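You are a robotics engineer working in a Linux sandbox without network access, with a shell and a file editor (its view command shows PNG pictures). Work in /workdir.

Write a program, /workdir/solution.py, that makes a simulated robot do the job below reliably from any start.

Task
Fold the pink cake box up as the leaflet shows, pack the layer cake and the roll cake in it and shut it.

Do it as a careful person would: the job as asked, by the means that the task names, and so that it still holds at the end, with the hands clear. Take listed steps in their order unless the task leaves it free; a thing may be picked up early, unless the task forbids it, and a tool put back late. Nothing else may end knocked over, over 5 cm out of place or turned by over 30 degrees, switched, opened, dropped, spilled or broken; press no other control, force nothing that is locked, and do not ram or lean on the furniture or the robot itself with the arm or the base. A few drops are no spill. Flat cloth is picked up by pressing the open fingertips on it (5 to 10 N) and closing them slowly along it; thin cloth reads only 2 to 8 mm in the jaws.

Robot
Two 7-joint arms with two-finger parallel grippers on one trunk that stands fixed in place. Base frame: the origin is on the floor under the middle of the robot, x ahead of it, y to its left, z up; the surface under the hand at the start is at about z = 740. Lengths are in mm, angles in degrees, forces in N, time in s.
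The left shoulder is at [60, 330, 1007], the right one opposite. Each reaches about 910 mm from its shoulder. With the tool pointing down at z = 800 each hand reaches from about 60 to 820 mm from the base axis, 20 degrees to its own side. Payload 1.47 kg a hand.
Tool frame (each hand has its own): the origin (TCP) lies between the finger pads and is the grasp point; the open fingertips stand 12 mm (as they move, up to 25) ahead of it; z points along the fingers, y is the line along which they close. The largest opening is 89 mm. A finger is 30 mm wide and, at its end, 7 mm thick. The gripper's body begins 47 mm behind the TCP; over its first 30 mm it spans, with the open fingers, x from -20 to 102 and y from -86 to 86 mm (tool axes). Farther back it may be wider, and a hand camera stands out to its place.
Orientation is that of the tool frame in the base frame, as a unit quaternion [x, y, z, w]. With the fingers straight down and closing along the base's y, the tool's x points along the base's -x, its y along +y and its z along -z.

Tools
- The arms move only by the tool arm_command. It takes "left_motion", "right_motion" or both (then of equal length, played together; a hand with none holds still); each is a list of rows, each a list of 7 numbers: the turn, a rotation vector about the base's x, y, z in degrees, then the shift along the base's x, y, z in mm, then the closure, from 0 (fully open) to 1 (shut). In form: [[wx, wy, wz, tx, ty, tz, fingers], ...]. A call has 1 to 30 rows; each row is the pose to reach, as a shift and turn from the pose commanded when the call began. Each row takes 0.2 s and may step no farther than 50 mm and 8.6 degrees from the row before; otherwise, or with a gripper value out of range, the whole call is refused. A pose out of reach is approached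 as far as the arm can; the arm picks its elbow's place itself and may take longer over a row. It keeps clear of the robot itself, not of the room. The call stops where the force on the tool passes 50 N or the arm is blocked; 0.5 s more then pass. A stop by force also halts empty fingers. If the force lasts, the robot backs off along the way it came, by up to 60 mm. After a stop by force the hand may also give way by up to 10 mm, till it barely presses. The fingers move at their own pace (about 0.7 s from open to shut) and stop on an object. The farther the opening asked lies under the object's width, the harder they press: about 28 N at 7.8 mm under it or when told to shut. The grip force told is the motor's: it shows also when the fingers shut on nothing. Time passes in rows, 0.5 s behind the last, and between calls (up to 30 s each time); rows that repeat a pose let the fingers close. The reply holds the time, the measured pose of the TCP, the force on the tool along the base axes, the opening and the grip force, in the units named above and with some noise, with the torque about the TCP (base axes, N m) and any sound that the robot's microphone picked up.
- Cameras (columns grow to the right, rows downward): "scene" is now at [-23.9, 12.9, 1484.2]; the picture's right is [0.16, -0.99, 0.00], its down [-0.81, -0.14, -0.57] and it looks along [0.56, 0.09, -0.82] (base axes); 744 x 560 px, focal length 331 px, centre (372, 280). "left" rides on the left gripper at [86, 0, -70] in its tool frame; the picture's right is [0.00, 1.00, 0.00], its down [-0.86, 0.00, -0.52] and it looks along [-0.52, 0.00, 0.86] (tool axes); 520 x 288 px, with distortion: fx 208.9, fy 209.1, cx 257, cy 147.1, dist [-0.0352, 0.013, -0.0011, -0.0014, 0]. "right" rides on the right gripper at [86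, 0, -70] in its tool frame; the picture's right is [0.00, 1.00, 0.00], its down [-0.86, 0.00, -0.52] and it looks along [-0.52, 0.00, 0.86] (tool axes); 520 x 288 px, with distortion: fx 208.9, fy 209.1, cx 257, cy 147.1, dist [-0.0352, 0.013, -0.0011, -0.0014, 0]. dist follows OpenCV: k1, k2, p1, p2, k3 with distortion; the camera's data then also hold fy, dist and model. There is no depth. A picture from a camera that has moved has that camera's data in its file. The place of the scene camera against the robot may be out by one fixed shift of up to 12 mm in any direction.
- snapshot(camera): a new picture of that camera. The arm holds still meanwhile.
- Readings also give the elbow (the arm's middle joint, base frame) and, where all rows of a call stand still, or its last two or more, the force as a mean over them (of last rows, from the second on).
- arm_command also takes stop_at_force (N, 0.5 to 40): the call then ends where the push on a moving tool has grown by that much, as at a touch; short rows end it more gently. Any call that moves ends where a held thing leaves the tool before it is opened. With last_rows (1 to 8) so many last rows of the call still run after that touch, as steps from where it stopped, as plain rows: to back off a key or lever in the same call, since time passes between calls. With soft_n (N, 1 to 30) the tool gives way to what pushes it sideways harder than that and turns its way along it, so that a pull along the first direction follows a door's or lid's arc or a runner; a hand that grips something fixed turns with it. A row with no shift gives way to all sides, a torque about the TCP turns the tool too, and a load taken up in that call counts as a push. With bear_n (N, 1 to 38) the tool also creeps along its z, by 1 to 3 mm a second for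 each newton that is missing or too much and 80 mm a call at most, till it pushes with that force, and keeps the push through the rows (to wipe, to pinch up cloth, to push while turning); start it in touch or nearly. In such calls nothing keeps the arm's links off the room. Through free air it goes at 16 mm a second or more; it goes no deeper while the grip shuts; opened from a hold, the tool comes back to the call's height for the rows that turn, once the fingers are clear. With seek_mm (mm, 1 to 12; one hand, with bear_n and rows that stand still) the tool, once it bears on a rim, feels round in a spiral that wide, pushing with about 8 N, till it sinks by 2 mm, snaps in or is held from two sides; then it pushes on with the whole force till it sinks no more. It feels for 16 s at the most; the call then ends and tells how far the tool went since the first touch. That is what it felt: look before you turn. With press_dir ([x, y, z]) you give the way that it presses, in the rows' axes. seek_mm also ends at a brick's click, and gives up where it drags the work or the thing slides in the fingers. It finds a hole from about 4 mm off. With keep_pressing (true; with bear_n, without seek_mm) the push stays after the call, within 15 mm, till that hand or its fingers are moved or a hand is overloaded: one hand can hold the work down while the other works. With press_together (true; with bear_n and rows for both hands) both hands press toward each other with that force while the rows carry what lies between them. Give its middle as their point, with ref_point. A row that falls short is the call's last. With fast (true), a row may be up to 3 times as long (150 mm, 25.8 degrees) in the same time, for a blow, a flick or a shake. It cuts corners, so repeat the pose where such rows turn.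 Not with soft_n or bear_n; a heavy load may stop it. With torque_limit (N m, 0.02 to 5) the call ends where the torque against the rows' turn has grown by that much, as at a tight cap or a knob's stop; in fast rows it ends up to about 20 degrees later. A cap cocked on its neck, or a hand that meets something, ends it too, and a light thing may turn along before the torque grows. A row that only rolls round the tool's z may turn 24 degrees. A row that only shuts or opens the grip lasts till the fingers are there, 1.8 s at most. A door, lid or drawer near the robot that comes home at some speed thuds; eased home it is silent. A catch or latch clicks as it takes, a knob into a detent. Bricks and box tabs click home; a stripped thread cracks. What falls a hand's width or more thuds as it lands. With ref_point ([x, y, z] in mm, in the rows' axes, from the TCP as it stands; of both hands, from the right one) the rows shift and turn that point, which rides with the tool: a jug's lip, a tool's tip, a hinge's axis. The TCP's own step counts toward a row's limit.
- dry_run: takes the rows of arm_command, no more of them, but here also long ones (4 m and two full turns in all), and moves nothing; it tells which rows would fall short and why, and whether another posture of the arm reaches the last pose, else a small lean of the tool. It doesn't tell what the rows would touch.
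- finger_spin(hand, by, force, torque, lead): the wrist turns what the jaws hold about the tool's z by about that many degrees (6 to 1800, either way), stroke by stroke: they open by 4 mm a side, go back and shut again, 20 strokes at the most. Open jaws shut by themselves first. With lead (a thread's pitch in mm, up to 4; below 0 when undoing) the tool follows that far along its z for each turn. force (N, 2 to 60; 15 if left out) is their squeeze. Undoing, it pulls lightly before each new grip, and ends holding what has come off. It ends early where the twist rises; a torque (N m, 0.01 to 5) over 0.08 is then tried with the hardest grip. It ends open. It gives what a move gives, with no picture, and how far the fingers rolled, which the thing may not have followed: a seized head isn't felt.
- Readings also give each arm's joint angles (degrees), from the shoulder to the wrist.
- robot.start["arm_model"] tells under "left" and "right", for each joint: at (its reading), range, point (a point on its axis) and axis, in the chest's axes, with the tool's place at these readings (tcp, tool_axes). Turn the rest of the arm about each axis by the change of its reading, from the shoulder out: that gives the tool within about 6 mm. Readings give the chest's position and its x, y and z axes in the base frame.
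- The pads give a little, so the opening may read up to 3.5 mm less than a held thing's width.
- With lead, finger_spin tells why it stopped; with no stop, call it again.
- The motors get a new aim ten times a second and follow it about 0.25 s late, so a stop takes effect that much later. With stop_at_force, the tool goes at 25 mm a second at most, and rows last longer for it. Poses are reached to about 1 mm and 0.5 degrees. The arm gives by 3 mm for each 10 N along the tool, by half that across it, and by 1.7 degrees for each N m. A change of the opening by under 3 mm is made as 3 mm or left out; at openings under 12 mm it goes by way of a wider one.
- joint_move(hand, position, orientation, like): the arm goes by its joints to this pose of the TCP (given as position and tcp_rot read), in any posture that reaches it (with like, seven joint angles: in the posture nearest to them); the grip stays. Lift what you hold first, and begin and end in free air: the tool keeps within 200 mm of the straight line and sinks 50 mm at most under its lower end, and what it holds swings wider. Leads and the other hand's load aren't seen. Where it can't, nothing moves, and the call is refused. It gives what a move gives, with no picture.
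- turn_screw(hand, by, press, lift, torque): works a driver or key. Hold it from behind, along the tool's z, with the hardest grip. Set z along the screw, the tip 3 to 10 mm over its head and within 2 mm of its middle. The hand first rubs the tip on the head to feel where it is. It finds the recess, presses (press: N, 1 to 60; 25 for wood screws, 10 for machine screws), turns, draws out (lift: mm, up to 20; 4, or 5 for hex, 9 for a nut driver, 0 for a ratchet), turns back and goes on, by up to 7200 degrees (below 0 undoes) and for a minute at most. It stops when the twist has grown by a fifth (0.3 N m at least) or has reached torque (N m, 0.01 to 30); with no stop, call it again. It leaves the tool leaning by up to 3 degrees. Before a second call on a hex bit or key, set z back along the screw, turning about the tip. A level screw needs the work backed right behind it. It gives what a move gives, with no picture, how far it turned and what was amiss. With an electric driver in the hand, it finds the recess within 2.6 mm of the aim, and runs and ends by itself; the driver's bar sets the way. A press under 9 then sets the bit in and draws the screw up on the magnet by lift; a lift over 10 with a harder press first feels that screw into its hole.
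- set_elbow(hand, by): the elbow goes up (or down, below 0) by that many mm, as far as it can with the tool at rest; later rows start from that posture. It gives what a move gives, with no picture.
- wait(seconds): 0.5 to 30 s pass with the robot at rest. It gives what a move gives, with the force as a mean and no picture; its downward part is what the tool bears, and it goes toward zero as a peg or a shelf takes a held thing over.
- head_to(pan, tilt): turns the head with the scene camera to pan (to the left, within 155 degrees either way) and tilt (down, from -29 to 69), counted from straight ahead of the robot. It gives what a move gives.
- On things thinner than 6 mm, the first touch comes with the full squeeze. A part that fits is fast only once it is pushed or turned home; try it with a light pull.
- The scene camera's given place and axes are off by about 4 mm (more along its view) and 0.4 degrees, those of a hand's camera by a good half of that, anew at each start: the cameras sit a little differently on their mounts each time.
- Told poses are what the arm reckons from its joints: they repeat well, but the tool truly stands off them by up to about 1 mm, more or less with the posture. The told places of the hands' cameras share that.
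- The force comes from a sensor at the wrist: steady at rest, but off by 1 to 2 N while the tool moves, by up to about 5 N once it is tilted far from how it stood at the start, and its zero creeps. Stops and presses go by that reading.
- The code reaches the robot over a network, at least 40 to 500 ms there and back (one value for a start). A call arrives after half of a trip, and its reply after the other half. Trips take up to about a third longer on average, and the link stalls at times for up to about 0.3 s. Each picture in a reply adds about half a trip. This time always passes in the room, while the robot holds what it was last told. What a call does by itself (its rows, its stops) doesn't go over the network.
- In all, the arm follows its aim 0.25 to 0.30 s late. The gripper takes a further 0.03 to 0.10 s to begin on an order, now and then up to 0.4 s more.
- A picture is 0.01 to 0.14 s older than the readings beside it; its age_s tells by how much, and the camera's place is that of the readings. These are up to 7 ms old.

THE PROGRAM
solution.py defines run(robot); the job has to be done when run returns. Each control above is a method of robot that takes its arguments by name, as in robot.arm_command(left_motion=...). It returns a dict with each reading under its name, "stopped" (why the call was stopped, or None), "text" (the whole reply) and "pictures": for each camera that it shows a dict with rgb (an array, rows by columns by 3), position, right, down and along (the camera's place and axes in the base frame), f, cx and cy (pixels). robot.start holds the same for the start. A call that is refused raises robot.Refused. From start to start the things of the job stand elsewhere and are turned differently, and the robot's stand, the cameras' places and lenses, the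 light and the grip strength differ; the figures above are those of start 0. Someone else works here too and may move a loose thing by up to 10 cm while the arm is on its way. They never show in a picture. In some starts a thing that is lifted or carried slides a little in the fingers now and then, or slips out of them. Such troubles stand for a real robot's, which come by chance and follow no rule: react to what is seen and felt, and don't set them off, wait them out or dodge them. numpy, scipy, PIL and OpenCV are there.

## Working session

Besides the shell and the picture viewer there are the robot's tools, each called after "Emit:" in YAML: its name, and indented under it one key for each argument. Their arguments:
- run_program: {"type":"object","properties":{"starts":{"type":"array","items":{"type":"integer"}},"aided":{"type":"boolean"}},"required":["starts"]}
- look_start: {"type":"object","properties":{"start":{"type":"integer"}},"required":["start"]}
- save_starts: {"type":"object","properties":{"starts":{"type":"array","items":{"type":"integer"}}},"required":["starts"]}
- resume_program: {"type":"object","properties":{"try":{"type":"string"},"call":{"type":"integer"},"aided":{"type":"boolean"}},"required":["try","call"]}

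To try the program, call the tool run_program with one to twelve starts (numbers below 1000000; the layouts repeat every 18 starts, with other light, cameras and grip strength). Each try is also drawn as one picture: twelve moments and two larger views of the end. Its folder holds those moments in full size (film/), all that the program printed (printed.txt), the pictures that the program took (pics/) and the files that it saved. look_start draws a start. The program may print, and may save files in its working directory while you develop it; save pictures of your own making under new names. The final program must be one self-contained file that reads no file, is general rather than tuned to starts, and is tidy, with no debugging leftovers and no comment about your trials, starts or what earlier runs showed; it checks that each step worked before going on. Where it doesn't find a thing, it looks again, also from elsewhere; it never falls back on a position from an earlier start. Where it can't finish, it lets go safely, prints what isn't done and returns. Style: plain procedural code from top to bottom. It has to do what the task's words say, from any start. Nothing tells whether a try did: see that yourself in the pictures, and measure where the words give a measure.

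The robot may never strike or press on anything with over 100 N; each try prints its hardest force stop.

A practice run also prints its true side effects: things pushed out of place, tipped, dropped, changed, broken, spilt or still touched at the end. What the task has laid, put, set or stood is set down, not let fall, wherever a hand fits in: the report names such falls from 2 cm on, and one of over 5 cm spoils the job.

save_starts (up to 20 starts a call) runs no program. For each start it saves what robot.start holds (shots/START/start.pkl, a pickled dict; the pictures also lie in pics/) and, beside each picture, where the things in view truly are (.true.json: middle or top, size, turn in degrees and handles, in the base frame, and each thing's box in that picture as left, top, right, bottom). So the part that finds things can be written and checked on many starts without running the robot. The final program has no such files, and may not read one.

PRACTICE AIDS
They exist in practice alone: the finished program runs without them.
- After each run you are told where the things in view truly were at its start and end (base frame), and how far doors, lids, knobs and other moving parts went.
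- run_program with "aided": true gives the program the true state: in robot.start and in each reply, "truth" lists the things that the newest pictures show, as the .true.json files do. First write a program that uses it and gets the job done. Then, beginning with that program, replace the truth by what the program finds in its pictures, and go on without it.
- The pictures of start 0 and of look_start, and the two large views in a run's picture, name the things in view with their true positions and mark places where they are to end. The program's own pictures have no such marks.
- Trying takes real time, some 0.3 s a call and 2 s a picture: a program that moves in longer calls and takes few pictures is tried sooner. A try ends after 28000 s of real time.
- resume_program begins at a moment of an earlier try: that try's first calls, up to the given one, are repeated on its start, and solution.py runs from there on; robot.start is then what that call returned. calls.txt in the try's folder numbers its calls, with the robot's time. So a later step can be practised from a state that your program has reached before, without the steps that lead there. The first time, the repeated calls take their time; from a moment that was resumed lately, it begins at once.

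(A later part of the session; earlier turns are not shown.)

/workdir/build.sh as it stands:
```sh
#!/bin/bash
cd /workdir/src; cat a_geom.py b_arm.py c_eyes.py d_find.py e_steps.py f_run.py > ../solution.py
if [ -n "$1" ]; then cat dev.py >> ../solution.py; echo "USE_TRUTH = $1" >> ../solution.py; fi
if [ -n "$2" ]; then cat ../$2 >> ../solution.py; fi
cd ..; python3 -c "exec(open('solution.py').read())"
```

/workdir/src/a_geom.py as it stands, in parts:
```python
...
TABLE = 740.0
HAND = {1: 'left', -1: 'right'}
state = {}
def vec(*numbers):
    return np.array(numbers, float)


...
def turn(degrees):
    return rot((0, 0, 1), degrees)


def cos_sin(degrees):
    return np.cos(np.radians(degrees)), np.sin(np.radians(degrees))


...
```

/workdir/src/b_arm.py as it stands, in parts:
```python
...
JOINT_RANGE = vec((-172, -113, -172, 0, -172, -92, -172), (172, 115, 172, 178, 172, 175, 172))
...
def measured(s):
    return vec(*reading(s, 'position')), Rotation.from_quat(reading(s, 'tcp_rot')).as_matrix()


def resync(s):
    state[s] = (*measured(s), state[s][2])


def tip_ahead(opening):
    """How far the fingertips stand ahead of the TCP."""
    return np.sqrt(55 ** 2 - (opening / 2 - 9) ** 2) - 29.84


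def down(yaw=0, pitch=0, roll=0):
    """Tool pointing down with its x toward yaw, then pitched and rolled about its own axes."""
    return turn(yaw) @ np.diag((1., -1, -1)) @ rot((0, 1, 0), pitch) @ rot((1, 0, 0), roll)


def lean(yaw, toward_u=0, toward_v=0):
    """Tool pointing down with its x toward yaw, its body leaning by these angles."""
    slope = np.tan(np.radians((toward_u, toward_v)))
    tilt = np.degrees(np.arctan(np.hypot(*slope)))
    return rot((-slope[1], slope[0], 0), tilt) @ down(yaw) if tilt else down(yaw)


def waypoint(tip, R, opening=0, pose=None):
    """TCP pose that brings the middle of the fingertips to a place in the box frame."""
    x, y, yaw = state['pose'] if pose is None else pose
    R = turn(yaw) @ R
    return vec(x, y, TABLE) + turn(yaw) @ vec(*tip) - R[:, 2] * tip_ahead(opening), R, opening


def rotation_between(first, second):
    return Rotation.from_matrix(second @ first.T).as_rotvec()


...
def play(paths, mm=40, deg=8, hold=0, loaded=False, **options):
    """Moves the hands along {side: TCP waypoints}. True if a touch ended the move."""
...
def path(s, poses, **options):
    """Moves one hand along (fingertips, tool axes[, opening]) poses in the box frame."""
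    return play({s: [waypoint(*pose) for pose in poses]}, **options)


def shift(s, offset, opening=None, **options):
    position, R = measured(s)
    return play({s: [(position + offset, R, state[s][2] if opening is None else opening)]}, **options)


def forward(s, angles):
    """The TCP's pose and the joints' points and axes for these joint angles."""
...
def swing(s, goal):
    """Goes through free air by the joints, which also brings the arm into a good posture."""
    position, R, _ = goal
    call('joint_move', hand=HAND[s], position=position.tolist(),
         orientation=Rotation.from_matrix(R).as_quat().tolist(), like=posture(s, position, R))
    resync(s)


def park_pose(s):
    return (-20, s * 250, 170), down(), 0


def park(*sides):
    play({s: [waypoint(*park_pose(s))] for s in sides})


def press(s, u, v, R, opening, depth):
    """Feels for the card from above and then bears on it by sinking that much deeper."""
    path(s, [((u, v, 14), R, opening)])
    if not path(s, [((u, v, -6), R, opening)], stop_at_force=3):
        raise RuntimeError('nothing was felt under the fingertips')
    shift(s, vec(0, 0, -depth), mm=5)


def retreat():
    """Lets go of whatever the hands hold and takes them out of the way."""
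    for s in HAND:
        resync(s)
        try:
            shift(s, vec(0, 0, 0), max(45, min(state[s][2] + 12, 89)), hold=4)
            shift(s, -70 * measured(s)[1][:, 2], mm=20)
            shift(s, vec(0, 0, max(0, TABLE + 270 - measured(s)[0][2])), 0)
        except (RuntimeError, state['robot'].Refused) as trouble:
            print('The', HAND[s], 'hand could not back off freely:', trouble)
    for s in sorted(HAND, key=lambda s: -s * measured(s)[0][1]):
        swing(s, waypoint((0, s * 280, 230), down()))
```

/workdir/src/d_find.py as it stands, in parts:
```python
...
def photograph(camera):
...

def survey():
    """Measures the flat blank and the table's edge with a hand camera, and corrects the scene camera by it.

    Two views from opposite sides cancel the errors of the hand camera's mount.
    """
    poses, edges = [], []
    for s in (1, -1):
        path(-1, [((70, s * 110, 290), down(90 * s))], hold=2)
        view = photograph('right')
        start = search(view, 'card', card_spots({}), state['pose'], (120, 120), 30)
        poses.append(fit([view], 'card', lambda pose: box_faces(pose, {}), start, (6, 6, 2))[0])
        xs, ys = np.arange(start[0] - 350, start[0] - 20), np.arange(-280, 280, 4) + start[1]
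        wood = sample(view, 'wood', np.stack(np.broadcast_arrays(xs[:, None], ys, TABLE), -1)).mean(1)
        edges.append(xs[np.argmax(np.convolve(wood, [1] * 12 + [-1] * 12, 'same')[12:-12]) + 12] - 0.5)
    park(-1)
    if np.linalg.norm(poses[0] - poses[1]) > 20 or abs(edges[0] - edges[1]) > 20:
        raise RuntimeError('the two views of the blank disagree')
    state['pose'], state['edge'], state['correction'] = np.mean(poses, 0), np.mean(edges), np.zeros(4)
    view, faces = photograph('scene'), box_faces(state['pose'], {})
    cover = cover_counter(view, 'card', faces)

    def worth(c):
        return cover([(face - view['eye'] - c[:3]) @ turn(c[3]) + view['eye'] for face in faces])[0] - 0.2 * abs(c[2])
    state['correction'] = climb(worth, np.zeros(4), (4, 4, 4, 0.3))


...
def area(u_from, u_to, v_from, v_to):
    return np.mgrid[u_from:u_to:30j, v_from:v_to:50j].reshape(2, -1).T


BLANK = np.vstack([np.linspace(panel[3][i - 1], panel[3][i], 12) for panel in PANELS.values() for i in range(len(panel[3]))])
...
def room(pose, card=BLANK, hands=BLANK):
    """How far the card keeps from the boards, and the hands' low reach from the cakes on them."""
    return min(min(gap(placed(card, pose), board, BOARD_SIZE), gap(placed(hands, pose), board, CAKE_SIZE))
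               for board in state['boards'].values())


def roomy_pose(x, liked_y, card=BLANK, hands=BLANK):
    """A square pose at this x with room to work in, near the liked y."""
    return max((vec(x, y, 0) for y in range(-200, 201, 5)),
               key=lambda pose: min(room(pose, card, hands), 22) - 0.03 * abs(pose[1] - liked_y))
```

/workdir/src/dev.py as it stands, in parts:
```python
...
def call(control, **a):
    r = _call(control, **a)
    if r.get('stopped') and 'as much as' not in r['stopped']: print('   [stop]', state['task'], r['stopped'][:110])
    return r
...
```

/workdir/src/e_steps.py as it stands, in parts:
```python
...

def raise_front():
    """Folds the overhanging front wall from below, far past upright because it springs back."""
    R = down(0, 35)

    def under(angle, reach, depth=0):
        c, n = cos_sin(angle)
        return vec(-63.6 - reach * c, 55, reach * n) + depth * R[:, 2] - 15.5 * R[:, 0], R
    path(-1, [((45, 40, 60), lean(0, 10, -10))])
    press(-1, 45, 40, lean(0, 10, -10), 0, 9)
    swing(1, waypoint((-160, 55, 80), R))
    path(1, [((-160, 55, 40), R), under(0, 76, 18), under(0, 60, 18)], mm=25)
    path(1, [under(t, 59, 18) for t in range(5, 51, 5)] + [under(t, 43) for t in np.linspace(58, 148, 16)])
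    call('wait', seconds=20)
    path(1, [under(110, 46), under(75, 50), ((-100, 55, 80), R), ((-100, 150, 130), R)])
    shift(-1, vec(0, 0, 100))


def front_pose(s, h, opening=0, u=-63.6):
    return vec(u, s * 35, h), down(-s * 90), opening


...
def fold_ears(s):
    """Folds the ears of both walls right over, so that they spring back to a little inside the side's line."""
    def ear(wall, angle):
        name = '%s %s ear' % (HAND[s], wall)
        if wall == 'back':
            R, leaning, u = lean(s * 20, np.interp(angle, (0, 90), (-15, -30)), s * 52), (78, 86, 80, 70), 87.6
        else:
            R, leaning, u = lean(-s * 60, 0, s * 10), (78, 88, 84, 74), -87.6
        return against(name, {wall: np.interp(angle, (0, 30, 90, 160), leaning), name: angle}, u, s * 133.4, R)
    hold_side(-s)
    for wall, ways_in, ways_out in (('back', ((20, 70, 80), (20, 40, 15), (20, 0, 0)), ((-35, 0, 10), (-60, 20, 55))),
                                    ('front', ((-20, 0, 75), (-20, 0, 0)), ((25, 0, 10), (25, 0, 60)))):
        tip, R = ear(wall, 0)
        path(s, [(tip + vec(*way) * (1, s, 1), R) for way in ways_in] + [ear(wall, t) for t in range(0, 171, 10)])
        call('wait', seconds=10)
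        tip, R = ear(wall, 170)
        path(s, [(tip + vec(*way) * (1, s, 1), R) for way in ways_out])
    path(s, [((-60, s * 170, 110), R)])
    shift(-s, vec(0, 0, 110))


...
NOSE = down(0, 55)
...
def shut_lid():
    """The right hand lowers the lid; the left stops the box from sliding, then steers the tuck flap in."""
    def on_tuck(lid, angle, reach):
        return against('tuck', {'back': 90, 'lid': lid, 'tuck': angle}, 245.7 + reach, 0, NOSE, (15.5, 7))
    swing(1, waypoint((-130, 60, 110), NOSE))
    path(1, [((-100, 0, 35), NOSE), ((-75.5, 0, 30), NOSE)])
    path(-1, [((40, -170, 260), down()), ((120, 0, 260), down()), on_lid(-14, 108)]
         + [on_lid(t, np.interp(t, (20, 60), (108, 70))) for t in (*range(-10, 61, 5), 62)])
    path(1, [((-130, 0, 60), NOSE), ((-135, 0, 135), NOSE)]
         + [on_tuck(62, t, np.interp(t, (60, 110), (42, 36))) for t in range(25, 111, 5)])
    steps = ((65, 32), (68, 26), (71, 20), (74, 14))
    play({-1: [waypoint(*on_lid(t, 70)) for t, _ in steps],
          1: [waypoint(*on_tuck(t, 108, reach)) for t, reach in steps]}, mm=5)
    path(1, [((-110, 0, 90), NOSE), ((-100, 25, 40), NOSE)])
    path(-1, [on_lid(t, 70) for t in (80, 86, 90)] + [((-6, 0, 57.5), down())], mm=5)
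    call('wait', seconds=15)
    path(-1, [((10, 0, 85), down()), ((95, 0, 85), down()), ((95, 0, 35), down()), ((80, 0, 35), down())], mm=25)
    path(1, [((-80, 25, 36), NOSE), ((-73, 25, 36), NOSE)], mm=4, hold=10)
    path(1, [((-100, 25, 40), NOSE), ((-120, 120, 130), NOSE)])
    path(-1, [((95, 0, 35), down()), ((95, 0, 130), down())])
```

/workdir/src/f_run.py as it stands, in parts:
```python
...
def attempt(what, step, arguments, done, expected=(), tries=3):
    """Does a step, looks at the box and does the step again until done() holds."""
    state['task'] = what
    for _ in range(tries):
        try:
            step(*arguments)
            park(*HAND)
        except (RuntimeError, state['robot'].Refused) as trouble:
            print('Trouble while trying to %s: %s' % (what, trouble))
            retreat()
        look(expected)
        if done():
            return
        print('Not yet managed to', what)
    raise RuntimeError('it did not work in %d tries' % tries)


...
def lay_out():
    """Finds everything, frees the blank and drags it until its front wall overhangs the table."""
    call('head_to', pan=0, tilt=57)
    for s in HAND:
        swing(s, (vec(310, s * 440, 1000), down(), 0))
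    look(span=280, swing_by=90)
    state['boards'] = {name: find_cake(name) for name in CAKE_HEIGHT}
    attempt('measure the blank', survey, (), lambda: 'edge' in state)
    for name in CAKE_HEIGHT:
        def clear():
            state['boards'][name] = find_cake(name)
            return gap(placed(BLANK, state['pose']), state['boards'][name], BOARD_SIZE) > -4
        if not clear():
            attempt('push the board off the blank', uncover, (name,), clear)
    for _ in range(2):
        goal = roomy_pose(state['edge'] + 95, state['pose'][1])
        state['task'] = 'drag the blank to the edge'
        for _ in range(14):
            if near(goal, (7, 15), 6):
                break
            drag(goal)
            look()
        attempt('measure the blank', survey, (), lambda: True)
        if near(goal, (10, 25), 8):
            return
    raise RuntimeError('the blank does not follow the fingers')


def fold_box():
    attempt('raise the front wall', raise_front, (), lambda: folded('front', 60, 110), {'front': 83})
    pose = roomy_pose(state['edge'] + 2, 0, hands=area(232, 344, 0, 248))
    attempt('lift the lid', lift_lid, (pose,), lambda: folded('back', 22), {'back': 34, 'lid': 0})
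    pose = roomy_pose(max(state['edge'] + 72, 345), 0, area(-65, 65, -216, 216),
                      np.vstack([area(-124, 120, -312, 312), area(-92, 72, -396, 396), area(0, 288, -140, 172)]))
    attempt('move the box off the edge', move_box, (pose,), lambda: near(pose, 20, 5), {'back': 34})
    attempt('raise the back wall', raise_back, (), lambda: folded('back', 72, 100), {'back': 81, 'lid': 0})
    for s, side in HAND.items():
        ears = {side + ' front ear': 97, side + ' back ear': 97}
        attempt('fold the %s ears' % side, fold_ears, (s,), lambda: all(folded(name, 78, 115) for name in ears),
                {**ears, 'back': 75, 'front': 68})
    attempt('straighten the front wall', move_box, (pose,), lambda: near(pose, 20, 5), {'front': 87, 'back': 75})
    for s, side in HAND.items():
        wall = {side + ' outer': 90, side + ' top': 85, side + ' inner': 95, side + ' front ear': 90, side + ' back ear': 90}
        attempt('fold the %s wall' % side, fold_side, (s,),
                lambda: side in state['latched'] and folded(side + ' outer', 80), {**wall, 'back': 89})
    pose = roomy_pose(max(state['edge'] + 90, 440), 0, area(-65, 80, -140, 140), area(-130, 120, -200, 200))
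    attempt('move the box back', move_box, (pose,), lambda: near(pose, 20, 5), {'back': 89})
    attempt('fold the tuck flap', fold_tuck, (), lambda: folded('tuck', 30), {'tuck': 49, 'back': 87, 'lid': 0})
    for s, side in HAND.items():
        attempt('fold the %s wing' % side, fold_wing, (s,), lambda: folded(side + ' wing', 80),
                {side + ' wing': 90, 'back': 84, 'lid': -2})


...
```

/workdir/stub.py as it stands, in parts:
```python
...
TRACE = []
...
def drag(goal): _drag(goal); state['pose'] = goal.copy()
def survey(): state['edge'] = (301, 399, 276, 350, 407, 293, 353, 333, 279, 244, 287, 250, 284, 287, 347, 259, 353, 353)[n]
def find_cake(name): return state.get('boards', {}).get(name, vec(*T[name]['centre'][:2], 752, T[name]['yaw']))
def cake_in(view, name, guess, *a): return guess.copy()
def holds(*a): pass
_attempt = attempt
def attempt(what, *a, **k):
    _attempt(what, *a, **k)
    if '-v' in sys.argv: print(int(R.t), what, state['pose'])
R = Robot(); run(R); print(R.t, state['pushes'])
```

View /workdir/start0/pics/000_scene.png

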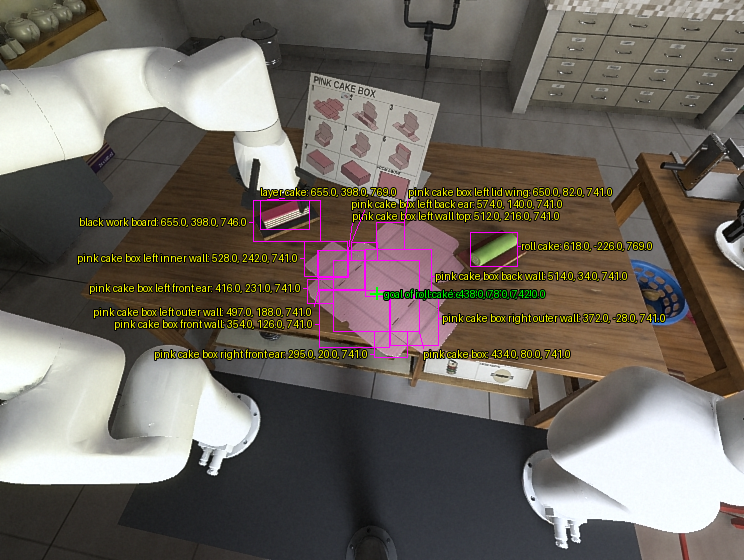

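```bash
cd /workdir && python3 - <<'E'
import re
p='src/d_find.py'; s=open(p).read()
s=s.replace("""    poses, edges = [], []
    for s in (1, -1):
        path(-1, [((70, s * 110, 290), down(90 * s))], hold=2)
        view = photograph('right')
""","""    s, poses, edges = 1 if state['pose'][1] > 40 else -1, [], []
    above = (*state['pose'][:2], 0)
    for way in (1, -1):
        play({s: [waypoint((30, 0, 240), down(), 0, above), waypoint((30, way * 15, 240), down(90 * way, 6), 0, above)]}, hold=2)
        view = photograph(HAND[s])
""").replace("    park(-1)\n    if np.linalg.norm(poses","    park(s)\n    if np.linalg.norm(poses")
open(p,'w').write(s)
p='src/b_arm.py'; s=open(p).read()
i=s.index('def retreat():')
s=s[:i]+'''def retreat():
    """Lets go of whatever the hands hold and takes them out of the way."""
    def back_off(s):
        resync(s)
        if state[s][0][2] < TABLE + 200:
            shift(s, vec(0, 0, 0), max(45, min(state[s][2] + 12, 89)), hold=4)
            shift(s, -60 * measured(s)[1][:, 2], mm=20)
            shift(s, vec(0, 0, max(0, TABLE + 240 - measured(s)[0][2])))
        shift(s, vec(0, 0, 0), 0)

    def go_aside(s):
        swing(s, waypoint((0, s * 280, 230), down(), 0, (min(state['pose'][0], 500), state['pose'][1], 0)))
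    for move in (back_off, go_aside):
        for s in sorted(HAND, key=lambda s: -s * measured(s)[0][1]):
            try:
                move(s)
            except (RuntimeError, state['robot'].Refused) as trouble:
                print('The', HAND[s], 'hand could not move away freely:', trouble)
'''
open(p,'w').write(s)
p='stub.py'; s=open(p).read()
s=s.replace("def survey(): state['edge'] = (301, 399, 276, 350, 407, 293, 353, 333, 279, 244, 287, 250, 284, 287, 347, 259, 353, 353)[n]",
"""def survey():
    state['edge'] = (301, 399, 276, 350, 407, 293, 353, 333, 279, 244, 287, 250, 284, 287, 347, 259, 353, 353)[n]
    s = 1 if state['pose'][1] > 40 else -1; above = (*state['pose'][:2], 0)
    for way in (1, -1): play({s: [waypoint((30, 0, 240), down(), 0, above), waypoint((30, way * 15, 240), down(90 * way, 6), 0, above)]}, hold=2)
    park(s)""")
s+='''
if '-r' in sys.argv:
    Q = {}; worst = {}
    for k, (task, h, p, Rm, w, pose, folds, like) in enumerate(TRACE):
        sd = 1 if h == 'left' else -1
        if like: Q[h] = vec(*like)
        q = Q[h]
        for it in range(12):
            tcp, ax, pts, axes = forward(sd, q)
            e = np.r_[(p - tcp) / 300, rotation_between(ax, Rm)]
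            if it and np.linalg.norm(e) < 1e-3: break
            J = np.vstack([np.cross(axes, tcp - pts).T / 300, axes.T])
            inv = J.T @ np.linalg.inv(J @ J.T + 1e-4 * np.eye(6))
            relax = -np.radians(q) * vec(0, 0, 0.1, 0, 0.02, 0, 0.0) * (it == 0)
            st = inv @ (e - J @ relax) + relax
            q = np.clip(q + np.degrees(st / max(1, np.abs(st).max() / 0.3)), *JOINT_RANGE)
        Q[h] = q; m = np.minimum(q - JOINT_RANGE[0], JOINT_RANGE[1] - q); m[3] = min(m[3], q[3] - 22)
        sc = m.min() - 300 * np.linalg.norm(e)
        if sc < worst.get((task, h), (8,))[0]: worst[task, h] = (sc, k, q.round(), p.round(), round(300 * np.linalg.norm(e)))
    for k, v in worst.items(): print('  ', k, 'margin %.0f' % v[0], *v[1:])
'''
open(p,'w').write(s)
E
./build.sh True; for n in 1 9 4 11 12 16; do echo == $n; python3 stub.py $n -r; done
```

```text
== 1
The box is folded, packed and shut.
613.0000000000005 []
   ('fold the right wall', 'left') margin 0 1093 [  19.   12.    8.  141.   20.   16. -172.] [472. 119. 789.] 0
   ('shut the lid', 'left') margin -61 1900 [  26.   12.  -12.  107.  172.  -53. -166.] [452. 231. 927.] 61
== 9
The box is folded, packed and shut.
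615.0000000000007 []
   ('raise the front wall', 'left') margin -156 226 [  82. -113.  -12.  178.  -47.   96.   81.] [225. 202. 857.] 156
   ('raise the back wall', 'left') margin -2 481 [  26.  -42.    8.  178.   81.   46. -119.] [240.  90. 879.] 2
   ('fold the left ears', 'left') margin 4 589 [ 33. -21.  18. 174.  37.  22. -44.] [239. 138. 785.] 0
   ('fold the right ears', 'right') margin 3 704 [ 38. -21.  12. 175.  32.  21. -40.] [ 239. -138.  785.] 0
   ('fold the left wall', 'left') margin 1 884 [ 21. -60. -16. 176.   6.  37. -39.] [336. 239. 926.] 0
   ('fold the left wall', 'right') margin 1 900 [  40.    2.    4.  159.   36.    5. -171.] [ 346. -100.  770.] 0
   ('fold the right wall', 'right') margin 7 1096 [ 13. -41. -34. 170.  28.  52. -29.] [ 312. -266.  884.] 0
   ('shut the lid', 'left') margin 3 1912 [ 63. -41. -12. 174. -79.  44. 113.] [317. 144. 891.] 0
== 4
The box is folded, packed and shut.
614.0000000000006 []
   ('raise the back wall', 'left') margin -2 449 [   1.   84.   20.   23.   31.   81. -103.] [749.  89. 795.] 3
   ('fold the left wall', 'right') margin 7 894 [  15.   18.   13.  138.   13.   13. -165.] [ 480. -100.  770.] 0
   ('fold the right wall', 'left') margin 4 1099 [  19.   14.    9.  138.   17.   16. -168.] [480. 104. 789.] 0
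   ('shut the lid', 'left') margin -54 1909 [  21.   13.   -7.  106.  172.  -54. -165.] [460. 231. 927.] 54
== 11
The box is folded, packed and shut.
614.0000000000006 []
   ('lift the lid', 'right') margin 5 287 [ 59. -25.  17. 173. -18.  28.   1.] [167. -85. 805.] 0
   ('move the box off the edge', 'right') margin 8 364 [ 41. -62.  -3. 170.  -3.  71.   3.] [ 210. -210.  909.] 0
   ('raise the back wall', 'left') margin -2 476 [  27.  -42.    6.  178.   80.   45. -119.] [240.  90. 879.] 2
   ('fold the left ears', 'left') margin 4 584 [ 33. -21.  18. 174.  37.  22. -44.] [239. 138. 785.] 0
   ('fold the right ears', 'right') margin 3 699 [ 38. -21.  12. 175.  32.  21. -40.] [ 239. -138.  785.] 0
   ('fold the left wall', 'left') margin 1 879 [ 21. -60. -16. 176.   6.  37. -39.] [336. 239. 926.] 0
   ('fold the left wall', 'right') margin 1 895 [  40.    2.    4.  159.   36.    5. -171.] [ 346. -100.  770.] 0
   ('fold the right wall', 'right') margin 7 1091 [ 13. -41. -34. 170.  28.  52. -29.] [ 312. -266.  884.] 0
   ('shut the lid', 'left') margin 5 1902 [ 64. -38. -11. 173. -79.  44. 115.] [317. 134. 891.] 0
== 12
The box is folded, packed and shut.
615.2000000000005 []
   ('raise the front wall', 'left') margin -412 195 [ -31. -113.   24.  178.   48.  143.    2.] [217. 175. 758.] 412
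   ('raise the back wall', 'left') margin 2 483 [  25.  -38.    6.  176.   80.   46. -122.] [251.  90. 879.] 0
   ('fold the left ears', 'left') margin 5 591 [ 31. -19.  18. 173.  36.  21. -45.] [250. 138. 785.] 0
   ('fold the right ears', 'right') margin 5 706 [ 35. -19.  12. 173.  32.  21. -43.] [ 250. -138.  785.] 0
   ('fold the left wall', 'left') margin 3 886 [ 23. -56. -18. 175.   4.  35. -38.] [347. 239. 926.] 0
   ('fold the left wall', 'right') margin 1 901 [  35.    4.    7.  158.   34.    5. -171.] [ 357. -100.  770.] 0
   ('shut the lid', 'left') margin 4 1913 [ 64. -39. -11. 173. -79.  44. 114.] [317. 139. 891.] 0
== 16
The box is folded, packed and shut.
617.2000000000006 []
   ('raise the front wall', 'left') margin -72 240 [ 33. -64. -21. 178. -56.  35.  59.] [334. 245. 890.] 72
   ('fold the right wall', 'left') margin -59 1116 [  20.    3.    5.  152.   30.   14. -172.] [426. 169. 789.] 59
   ('shut the lid', 'left') margin 5 1926 [ 63. -39. -11. 173. -80.  43. 114.] [320. 139. 891.] 0
```

```bash
cd /workdir && python3 - <<'E'
p='src/d_find.py'; s=open(p).read()
i=s.index('def roomy_pose')
s=s[:i]+'''def roomy_pose(xs, liked, card=BLANK, hands=BLANK):
    """A square pose at one of these x with room to work in, near the liked (x, y)."""
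    return max((vec(x, y, 0) for x in xs for y in range(-180, 181, 6)),
               key=lambda pose: min(room(pose, card, hands), 22) - np.abs(pose[:2] - liked) @ (0.03, 0.06))
'''
open(p,'w').write(s)
p='src/f_run.py'; s=open(p).read()
s=s.replace("roomy_pose(state['edge'] + 95, state['pose'][1])","roomy_pose([state['edge'] + 95], state['pose'][:2])")
s=s.replace("roomy_pose(state['edge'] + 2, 0, hands","roomy_pose([state['edge'] + 2], (0, 0), hands")
s=s.replace("roomy_pose(max(state['edge'] + 72, 345), 0, area(-65, 65, -216, 216),","roomy_pose(max(state['edge'] + 72, 360) + np.arange(0, 70, 10), (420, 0), area(-65, 65, -216, 216),")
s=s.replace("roomy_pose(max(state['edge'] + 90, 440), 0, area(-65, 80","roomy_pose([max(state['edge'] + 90, 450)], (0, 0), area(-65, 80")
s=s.replace("""    state['task'] = what
    for _ in range(tries):""","""    state['task'] = what
    for _ in range(tries):""")
open(p,'w').write(s)
p='src/e_steps.py'; s=open(p).read()
i=s.index('def raise_front'); j=s.index('def front_pose')
s=s[:i]+'''def raise_front():
    """Folds the overhanging front wall from below, far past upright because it springs back."""
    s, R = 1 if state['pose'][1] < 0 else -1, down(0, 35)

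    def under(angle, reach, depth=0):
        c, n = cos_sin(angle)
        return vec(-63.6 - reach * c, s * 55, reach * n) + depth * R[:, 2] - 15.5 * R[:, 0], R
    path(-s, [((45, s * 40, 60), lean(0, 10, -s * 10))])
    press(-s, 45, s * 40, lean(0, 10, -s * 10), 0, 9)
    swing(s, waypoint((-160, s * 55, 80), R))
    path(s, [((-160, s * 55, 40), R), under(0, 76, 18), under(0, 60, 18)], mm=25)
    path(s, [under(t, 59, 18) for t in range(5, 51, 5)] + [under(t, 43) for t in np.linspace(58, 148, 16)])
    call('wait', seconds=20)
    path(s, [under(110, 46), under(75, 50), ((-100, s * 55, 80), R), ((-90, s * 110, 130), down())])
    shift(-s, vec(0, 0, 100))


'''+s[j:]
s=s.replace("""    path(1, [((-100, 25, 40), NOSE), ((-120, 120, 130), NOSE)])
""","""    path(1, [((-100, 25, 40), NOSE), ((-120, 60, 170), NOSE)])
    swing(1, waypoint(*park_pose(1)))
""")
open(p,'w').write(s)
p='stub.py'; s=open(p).read()
s=s.replace("    if '-v' in sys.argv:","    if 'move the box' in what or 'lift' in what or 'raise the front' in what: print(state['pose'][:2].round(), end=' ')\n    if '-v' in sys.argv:").replace("worst.get((task, h), (8,))","worst.get((task, h), (5,))")
s=s.replace("vec(0, 0, 0.1, 0, 0.02, 0, 0.0)","vec(0, 0, 0.1, 0, 0.02, 0, 0.3 * (abs(q[6]) > 160))")
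open(p,'w').write(s)
E
./build.sh True; for n in $(seq 0 17); do echo -n "== $n "; python3 stub.py $n -r | sed 's/The box is.*//' | tr -s '\n' | paste -sd'\n'; done
```

```text
== 0 [396.  78.] [303.   0.] [413.   6.] [450.  60.] 
619.0000000000006 []
   ('fold the right wall', 'left') margin 2 1105 [  28.    5.    5.  150.   24.   13. -170.] [414. 110. 789.] 0
== 1 [494. -12.] [401.   0.] [471.  12.] [489.   0.] 
616.4000000000004 []
== 2 [371.  96.] [278.   0.] [380.   0.] [450.   0.] 
654.4000000000007 [(1, 'layer cake', array([-0.5,  0.8,  0. ]), 100)]
   ('fold the left wall', 'right') margin 2 994 [  28.    6.   11.  154.   29.    7. -170.] [ 381. -100.  770.] 0
   ('fold the right wall', 'left') margin 5 1199 [  43.    1.   -5.  155.   26.   11. -167.] [381. 104. 789.] 0
== 3 [445. 102.] [352.   0.] [422.   0.] [450.   0.] 
656.0000000000006 [(1, 'layer cake', array([-0.1,  1. ,  0. ]), 52)]
   ('fold the left wall', 'right') margin 5 1004 [  20.   11.   13.  148.   21.    9. -167.] [ 423. -100.  770.] 0
   ('fold the right wall', 'left') margin 2 1209 [  31.    7.    2.  148.   25.   13. -170.] [423. 104. 789.] 0
== 4 [502. -30.] [409.   0.] [479.   0.] [497.   0.] 
617.4000000000005 []
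   ('raise the back wall', 'left') margin -2 451 [   1.   84.   20.   23.   31.   81. -103.] [749.  89. 795.] 3
== 5 [388.   6.] [295. -18.] [415.   0.] [450.   0.] 
617.0000000000005 []
   ('fold the left wall', 'right') margin 4 892 [  21.   10.   13.  149.   22.    8. -168.] [ 416. -100.  770.] 0
   ('fold the right wall', 'left') margin 2 1097 [  33.    6.    1.  149.   25.   13. -169.] [416. 104. 789.] 0
== 6 [448.  90.] [355.  36.] [425.  18.] [450.   0.] 
618.8000000000004 []
   ('fold the right wall', 'left') margin -1 1109 [  22.    6.    8.  149.   24.   13. -172.] [426. 122. 789.] 1
== 7 [428. -24.] [335.   0.] [415.   0.] [450.   0.] 
657.2000000000006 [(-1, 'roll cake', array([ 0.5, -0.9,  0. ]), 60)]
   ('fold the left wall', 'right') margin 4 1004 [  21.   10.   13.  149.   22.    8. -168.] [ 416. -100.  770.] 0
   ('fold the right wall', 'left') margin 2 1209 [  33.    6.    1.  149.   25.   13. -169.] [416. 104. 789.] 0
== 8 [374. -24.] [281.   0.] [410.   0.] [450.   0.] 
619.2000000000005 []
   ('fold the left wall', 'right') margin 4 899 [  22.   10.   13.  150.   23.    8. -168.] [ 411. -100.  770.] 0
   ('fold the right wall', 'left') margin 3 1104 [  34.    5.    0.  150.   25.   12. -169.] [411. 104. 789.] 0
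== 9 [339. 114.] [246.   0.] [370.   0.] [450.   6.] 
618.6000000000007 []
   ('raise the back wall', 'left') margin 5 484 [  22.  -34.    7.  173.   81.   47. -124.] [265.  90. 879.] 0
   ('fold the left wall', 'right') margin 2 902 [  31.    5.    9.  156.   31.    6. -170.] [ 371. -100.  770.] 0
== 10 [382. -36.] [289.   0.] [420.   0.] [450.   0.] 
619.2000000000005 []
   ('fold the left wall', 'right') margin 5 895 [  20.   11.   13.  148.   22.    9. -167.] [ 421. -100.  770.] 0
   ('fold the right wall', 'left') margin 2 1100 [  32.    6.    1.  148.   25.   13. -170.] [421. 104. 789.] 0
== 11 [345. -60.] [252. -54.] [380.   0.] [450.  -6.] 
617.4000000000007 []
   ('lift the lid', 'right') margin 4 289 [ 59. -26.  17. 173. -17.  28.   0.] [167. -89. 805.] 0
   ('fold the left wall', 'right') margin 2 897 [  28.    6.   11.  154.   29.    7. -170.] [ 381. -100.  770.] 0
   ('fold the right wall', 'left') margin 5 1102 [  43.    1.   -5.  155.   26.   11. -167.] [381. 104. 789.] 0
== 12 [379. 120.] [286.   0.] [360.   6.] [450.   0.] 
618.4000000000007 []
   ('raise the back wall', 'left') margin 2 485 [  22.  -38.    6.  176.   79.   47. -122.] [255.  96. 879.] 0
   ('fold the left ears', 'left') margin 5 593 [ 29. -19.  18. 173.  36.  22. -47.] [254. 144. 785.] 0
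   ('fold the left wall', 'left') margin 4 888 [ 23. -55. -19. 174.   3.  34. -40.] [351. 245. 926.] 0
   ('fold the left wall', 'right') margin 4 903 [  34.    5.    8.  157.   31.    6. -168.] [361. -94. 770.] 0
== 13 [382. -60.] [289. -72.] [420.   0.] [450.   0.] 
651.8000000000008 [(-1, 'roll cake', array([ 0.3, -1. ,  0. ]), 36)]
   ('lift the lid', 'right') margin 3 375 [ 51. -27.  16. 175. -18.  25.  -9.] [ 204. -107.  805.] 0
   ('fold the left wall', 'right') margin 5 983 [  20.   11.   13.  148.   22.    9. -167.] [ 421. -100.  770.] 0
   ('fold the right wall', 'left') margin 2 1188 [  32.    6.    1.  148.   25.   13. -170.] [421. 104. 789.] 0
== 14 [442. -42.] [349. -84.] [419. -18.] [450.   0.] 
617.6000000000005 []
   ('fold the left wall', 'right') margin 4 893 [  10.   10.   21.  150.   20.    8. -168.] [ 420. -118.  770.] 0
   ('fold the right wall', 'left') margin 1 1098 [  51.    8.  -15.  146.   30.   14. -171.] [420.  86. 789.] 0
== 15 [354. -30.] [261.   0.] [360. -60.] [450.   0.] 
616.6000000000006 []
   ('fold the right ears', 'right') margin -6 689 [ 22. -27.  13. 178.  34.  26. -56.] [ 254. -198.  785.] 6
   ('fold the left wall', 'left') margin -62 973 [172. -70. -94. 125.  94. -82. -56.] [323.  16. 809.] 62
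   ('fold the left wall', 'right') margin -84 884 [  46.   -1.  -11.  162.   44.    7. -172.] [ 361. -160.  770.] 84
   ('fold the right wall', 'left') margin -474 1066 [ 172.  -86.  -76.  106.  100.  -92. -172.] [337.  34. 870.] 474
   ('move the box back', 'left') margin -1 1289 [ 135.  -67.  -76.  114.  117.  -92. -108.] [430. 250. 934.] 1
   ('fold the tuck flap', 'left') margin -16 1395 [ 172.  -75.  -84.  103.  106.  -92. -172.] [382.  35. 874.] 16
   ('fold the left wing', 'left') margin -4 1449 [ 142. -113.  -61.   96.  101.  -79. -109.] [533. 139. 855.] 4
   ('fold the right wing', 'left') margin -16 1561 [ 172.  -75.  -84.  103.  106.  -92. -172.] [382.  35. 874.] 16
   ('pack the layer cake', 'left') margin -138 1649 [ 172.  -85.  -88.   85.   95.  -92. -172.] [444.  -0. 810.] 138
   ('pack the roll cake', 'left') margin -1 1768 [ 135.  -67.  -76.  114.  117.  -92. -108.] [430. 250. 934.] 1
== 16 [448.  96.] [355.   6.] [425.  66.] [450.   0.] 
620.6000000000006 []
   ('fold the right wall', 'left') margin -57 1118 [  14.    3.   10.  152.   29.   14. -172.] [426. 170. 789.] 57
== 17 [448.  42.] [355.   0.] [425.   0.] [450.   0.] 
619.8000000000005 []
   ('fold the left wall', 'right') margin 5 898 [  20.   11.   13.  147.   21.    9. -167.] [ 426. -100.  770.] 0
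   ('fold the right wall', 'left') margin 2 1103 [  31.    7.    2.  148.   24.   13. -170.] [426. 104. 789.] 0
```

```bash
cd /workdir && cat >> stub.py <<'E'
def boxpts(x0,x1,y0,y1,d0,d1,st=4):
    g=[np.linspace(a,b,max(2,int(abs(b-a)/st)+1)) for a,b in((x0,x1),(y0,y1),(d0,d1))]
    return np.stack(np.meshgrid(*g),-1).reshape(-1,3)
_G = {}
def grip_points(w):
    w = round(w)
    if w in _G: return _G[w]
    o=w/2; up=24.3-tip_ahead(w); G={}
    f=np.vstack([boxpts(-15.5,15.5,o,o+7,0,12,7),boxpts(-15.5,15.5,o,o+13.5,12,38,7)]); G['finger']=np.vstack([f,f*[1,-1,1]])
    k=np.vstack([boxpts(-18,18,max(0,o*(62-d)/24),np.interp(d,[38,48,62],[13.5,20,50])*(1-o/44.5)+o/44.5*np.interp(d,[38,50],[62,86]),d,d,9) for d in np.arange(38,72-up,6)]); G['knuckle']=np.vstack([k,k*[1,-1,1]])
    G['body']=np.vstack([boxpts(-25,30,-51,51,72-up,100-up,14),boxpts(-37,37,-51,51,100-up,150,14),boxpts(-45,45,-45,45,150,300,25),boxpts(-20,20,-51-o*.8,51+o*.8,60-up,85-up,12)])
    G['cam']=boxpts(74,106,-14,14,90-up,125-up,12); G['block']=boxpts(-60,-28,-16,16,105-up,148-up,14)
    _G[w] = np.vstack(list(G.values()))*[1,1,-1] + (0, 0, tip_ahead(w)); return _G[w]
if '-c' in sys.argv:
    worst = {}
    for k, (task, h, p, Rm, w, pose, folds, like) in enumerate(TRACE):
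        if 'pack' in task or 'board' in task: continue
        X = grip_points(w) @ Rm.T + p
        X = X[X[:, 2] < 820]
        if not len(X): continue
        for name, b in state['boards'].items():
            L = (X - (*b[:2], 740)) @ turn(b[3])
            for what, half, top in (('cake', (70, 21), 47), ('board', (90, 50), 12)):
                d = np.linalg.norm(np.maximum(np.c_[np.abs(L[:, :2]) - half, L[:, 2] - top], 0), axis=1).min()
                if d < worst.get((task, name, what), (18,))[0]: worst[task, name, what] = (round(d), k, h, p.round())
    for k, v in worst.items(): print('  ', k, *v)
E
python3 - <<'E'
p='/workdir/src/f_run.py'; s=open(p).read()
s=s.replace("area(0, 288, -140, 172)","area(232, 300, 50, 200)").replace("max(state['edge'] + 72, 360) + np.arange(0, 70, 10)","max(state['edge'] + 72, 360) + np.arange(0, 70, 10)")
open(p,'w').write(s)
p='/workdir/src/d_find.py'; s=open(p).read()
s=s.replace("min(room(pose, card, hands), 22) - np.abs(pose[:2] - liked) @ (0.03, 0.06)","min(room(pose, card, hands), 22) - np.abs(pose[:2] - liked) @ (0.03, 0.06)")
open(p,'w').write(s)
E
./build.sh True; sed -i "s/^def holds(\*a): pass/def holds(*a): pass\nif '-y0' in sys.argv:\n    _rp = roomy_pose\n    def roomy_pose(xs, liked, *a, **k): return _rp(xs, liked, *a, **k) * (1, len(xs) == 1, 1)/" stub.py;  for n in $(seq 0 17); do echo -n "== $n "; python3 stub.py $n -c -y0 | grep -v '^6..\.' | sed 's/The box is.*//' | tr -s '\n' | paste -sd'\n'; done
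```

```text
== 0 [396.  78.] [303.   0.] [413.   0.] [450.  60.] 
   ('fold the right ears', 'roll cake', 'board') 14 669 right [ 514. -172.  783.]
   ('fold the right ears', 'roll cake', 'cake') 6 670 right [ 514. -152.  776.]
== 1 [494. -12.] [401.   0.] [471.   0.] [489.   0.] 
== 2 [371.  96.] [278.   0.] [380.   0.] [450.   0.] 
   ('fold the right ears', 'roll cake', 'cake') 17 763 right [ 481. -172.  783.]
== 3 [445. 102.] [352.   0.] [422.   0.] [450.   0.] 
   ('fold the right ears', 'roll cake', 'cake') 16 773 right [ 523. -172.  783.]
== 4 [502. -30.] [409.   0.] [479.   0.] [497.   0.] 
== 5 [388.   6.] [295. -18.] [415.   0.] [450.   0.] 
== 6 [448.  90.] [355.  36.] [425.   0.] [450.   0.] 
   ('fold the right ears', 'roll cake', 'cake') 6 675 right [ 526. -152.  776.]
== 7 [428. -24.] [335.   0.] [415.   0.] [450.   0.] 
== 8 [374. -24.] [281.   0.] [410.   0.] [450.   0.] 
   ('fold the right ears', 'roll cake', 'cake') 9 670 right [ 491. -152.  776.]
== 9 [339. 114.] [246.   0.] [370.   0.] [450.   6.] 
   ('fold the right ears', 'roll cake', 'cake') 6 672 right [ 471. -152.  776.]
== 10 [382. -36.] [289.   0.] [420.   0.] [450.   0.] 
== 11 [345. -60.] [252. -54.] [380.   0.] [450.  -6.] 
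   ('fold the left ears', 'layer cake', 'cake') 6 553 left [461. 152. 776.]
== 12 [379. 120.] [286.   0.] [360.   0.] [450.   0.] 
   ('fold the right ears', 'roll cake', 'cake') 6 674 right [ 441. -152.  776.]
== 13 [382. -60.] [289. -72.] [420.  -0.] [450.   0.] 
   ('raise the back wall', 'layer cake', 'cake') 14 537 left [690. 148. 795.]
   ('fold the left ears', 'layer cake', 'cake') 6 638 left [521. 152. 776.]
   ('fold the right ears', 'roll cake', 'cake') 16 752 right [ 521. -172.  783.]
== 14 [442. -42.] [349. -84.] [419.  -0.] [450.   0.] 
   ('raise the back wall', 'layer cake', 'cake') 9 448 left [689. 148. 795.]
   ('raise the back wall', 'layer cake', 'board') 17 448 left [689. 148. 795.]
== 15 [354. -30.] [261.   0.] [360.  -0.] [450.   0.] 
   ('fold the left ears', 'layer cake', 'cake') 6 536 left [461. 192. 791.]
== 16 [448.  96.] [355.   6.] [425.   0.] [450.   0.] 
== 17 [448.  42.] [355.   0.] [425.   0.] [450.   0.] 
   ('fold the right ears', 'roll cake', 'cake') 6 668 right [ 526. -152.  776.]
```

```bash
cd /workdir && python3 - <<'E'
p='/workdir/src/f_run.py'; s=open(p).read()
s=s.replace("area(-124, 120, -312, 312), area(-92, 72, -396, 396)","area(-124, 100, -230, 230), area(-92, 50, -396, 396)")
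open(p,'w').write(s)
p='/workdir/src/d_find.py'; s=open(p).read()
s=s.replace("@ (0.03, 0.06)","@ (0.03, 0.15)")
open(p,'w').write(s)
E
grep -n "roomy_pose" -A1 src/f_run.py; ./build.sh True; for n in 0 6 11 13 14 15 16; do echo -n "== $n "; python3 stub.py $n -c -r | grep -v '^6..\.' | grep -v "margin [0-9]" | sed 's/The box is.*//' | tr -s '\n' | paste -sd'\n'; done
```

```text
45:        goal = roomy_pose([state['edge'] + 95], state['pose'][:2])
46-        state['task'] = 'drag the blank to the edge'
--
60:    pose = roomy_pose([state['edge'] + 2], (0, 0), hands=area(232, 344, 0, 248))
61-    attempt('lift the lid', lift_lid, (pose,), lambda: folded('back', 22), {'back': 34, 'lid': 0})
62:    pose = roomy_pose(max(state['edge'] + 72, 360) + np.arange(0, 70, 10), (420, 0), area(-65, 65, -216, 216),
63-                      np.vstack([area(-124, 100, -230, 230), area(-92, 50, -396, 396), area(232, 300, 50, 200)]))
--
75:    pose = roomy_pose([max(state['edge'] + 90, 450)], (0, 0), area(-65, 80, -140, 140), area(-130, 120, -200, 200))
76-    attempt('move the box back', move_box, (pose,), lambda: near(pose, 20, 5), {'back': 89})
== 0 [396.  78.] [303.   0.] [423.   0.] [450.  54.] 
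   ('fold the right ears', 'roll cake', 'cake') 6 670 right [ 524. -152.  776.]
   ('fold the right ears', 'roll cake', 'board') 12 669 right [ 524. -172.  783.]
== 6 [448.  90.] [355.  36.] [425.   0.] [450.   0.] 
   ('fold the right ears', 'roll cake', 'cake') 6 675 right [ 526. -152.  776.]
== 11 [345. -60.] [252. -54.] [410.   0.] [450.  -6.] 
   ('fold the left ears', 'layer cake', 'cake') 6 554 left [491. 152. 776.]
   ('fold the left ears', 'layer cake', 'board') 3 553 left [511. 152. 776.]
== 13 [382. -60.] [289. -66.] [420. -12.] [450.   0.] 
   ('raise the back wall', 'layer cake', 'cake') 14 537 left [690. 136. 795.]
   ('fold the left ears', 'layer cake', 'cake') 7 638 left [521. 140. 776.]
   ('fold the right ears', 'roll cake', 'cake') 13 752 right [ 521. -184.  783.]
== 14 [442. -42.] [349. -84.] [419. -48.] [450.   0.] 
   ('fold the left wall', 'right') margin -17 893 [  -1.    8.   28.  152.   23.    8. -172.] [ 420. -148.  770.] 17
   ('fold the left wall', 'left') margin -1 978 [ 172.   -4. -130.  153.    7.    4.   36.] [382.  33. 815.] 1
   ('fold the right wall', 'left') margin -0 1239 [ 143. -113.  -50.  132.  -81.  135.   61.] [384. 157. 926.] 0
   ('move the box back', 'left') margin -0 1296 [ 130. -113.  -48.  129.  -82.  137.   74.] [430. 250. 934.] 0
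   ('fold the tuck flap', 'left') margin -1 1321 [ 153. -113.  -68.  128.  -96.  121.    4.] [377.  35. 833.] 1
   ('fold the left wing', 'left') margin -3 1446 [ 125. -113.  -51.  128.  -82.  128.   72.] [448. 246. 929.] 3
   ('pack the layer cake', 'left') margin -7 1623 [ 148. -113.  -51.   97. -115.  128.  -22.] [617. 222. 861.] 7
   ('pack the roll cake', 'left') margin -0 1776 [ 130. -113.  -48.  129.  -82.  137.   74.] [430. 250. 934.] 0
   ('raise the back wall', 'layer cake', 'cake') 14 447 left [689. 100. 795.]
== 15 [354. -30.] [261.   0.] [380.   0.] [450.   0.] 
   ('fold the left ears', 'layer cake', 'cake') 0 537 left [481. 192. 791.]
   ('fold the left ears', 'layer cake', 'board') 14 538 left [481. 172. 783.]
   ('fold the left wall', 'layer cake', 'cake') 15 887 left [348. 237. 791.]
== 16 [448.  96.] [355.   6.] [425.   0.] [450.   0.] 
```

```bash
cd /workdir && python3 - <<'E'
p='/workdir/src/f_run.py'; s=open(p).read()
s=s.replace("area(-124, 100, -230, 230), area(-92, 50, -396, 396)","area(-124, 120, -312, 312), area(-92, 72, -396, 396)")
s=s.replace("roomy_pose([state['edge'] + 95], state['pose'][:2])","roomy_pose([state['edge'] + 95], np.clip(state['pose'][1], -100, 100), 78)")
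s=s.replace("roomy_pose([state['edge'] + 2], (0, 0), hands","roomy_pose([state['edge'] + 2], 0, 90, hands")
s=s.replace("roomy_pose(max(state['edge'] + 72, 360) + np.arange(0, 70, 10), (420, 0), area","roomy_pose(np.maximum(state['edge'] + 72, np.arange(360, 421, 10)), 0, 12, area")
s=s.replace("roomy_pose([max(state['edge'] + 90, 450)], (0, 0), area","roomy_pose([max(state['edge'] + 90, 450)], 0, 60, area")
open(p,'w').write(s)
p='/workdir/src/d_find.py'; s=open(p).read()
i=s.index('def roomy_pose')
s=s[:i]+'''def roomy_pose(xs, y, leeway, card=BLANK, hands=BLANK):
    """A square pose with room to work in, at the farthest of these x and as near to y as can be."""
    return max((vec(x, y + aside, 0) for x in xs for aside in range(-leeway, leeway + 1, 6)),
               key=lambda pose: min(room(pose, card, hands), 22) + 0.03 * pose[0] - 0.1 * abs(pose[1] - y))
'''
open(p,'w').write(s)
p='/workdir/src/e_steps.py'; s=open(p).read()
s=s.replace("(20, 40, 15)","(20, 40, 28)")
open(p,'w').write(s)
E
./build.sh True; for n in 0 6 11 13 14 15 16; do echo -n "== $n "; python3 stub.py $n -c -r | grep -v '^6..\.' | grep -v "margin [0-9]" | sed 's/The box is.*//' | tr -s '\n' | paste -sd'\n'; done
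```

```text
== 0 [396.  80.] [303.   0.] [410.   0.] [450.  54.] 
   ('fold the right ears', 'roll cake', 'cake') 8 671 right [ 511. -152.  776.]
   ('fold the right ears', 'roll cake', 'board') 17 671 right [ 511. -152.  776.]
== 6 [448.  90.] [355.  36.] [425.   0.] [450.   0.] 
   ('fold the right ears', 'roll cake', 'cake') 6 675 right [ 526. -152.  776.]
== 11 [345. -61.] [252. -54.] [380.   0.] [450.  -6.] 
   ('fold the left ears', 'layer cake', 'cake') 6 553 left [461. 152. 776.]
== 13 [382. -61.] [289. -66.] [420. -12.] [450.   0.] 
   ('raise the back wall', 'layer cake', 'cake') 14 537 left [690. 136. 795.]
   ('fold the left ears', 'layer cake', 'cake') 7 638 left [521. 140. 776.]
   ('fold the right ears', 'roll cake', 'cake') 17 753 right [ 521. -164.  776.]
== 14 [442. -43.] [349. -84.] [420. -12.] [450.   0.] 
   ('raise the back wall', 'layer cake', 'cake') 14 449 left [690. 107. 795.]
== 15 [354. -30.] [261.   0.] [360.   0.] [450.   0.] 
   ('fold the left ears', 'layer cake', 'cake') 15 537 left [461. 172. 790.]
== 16 [448.  96.] [355.   6.] [425.   0.] [450.   0.] 
```

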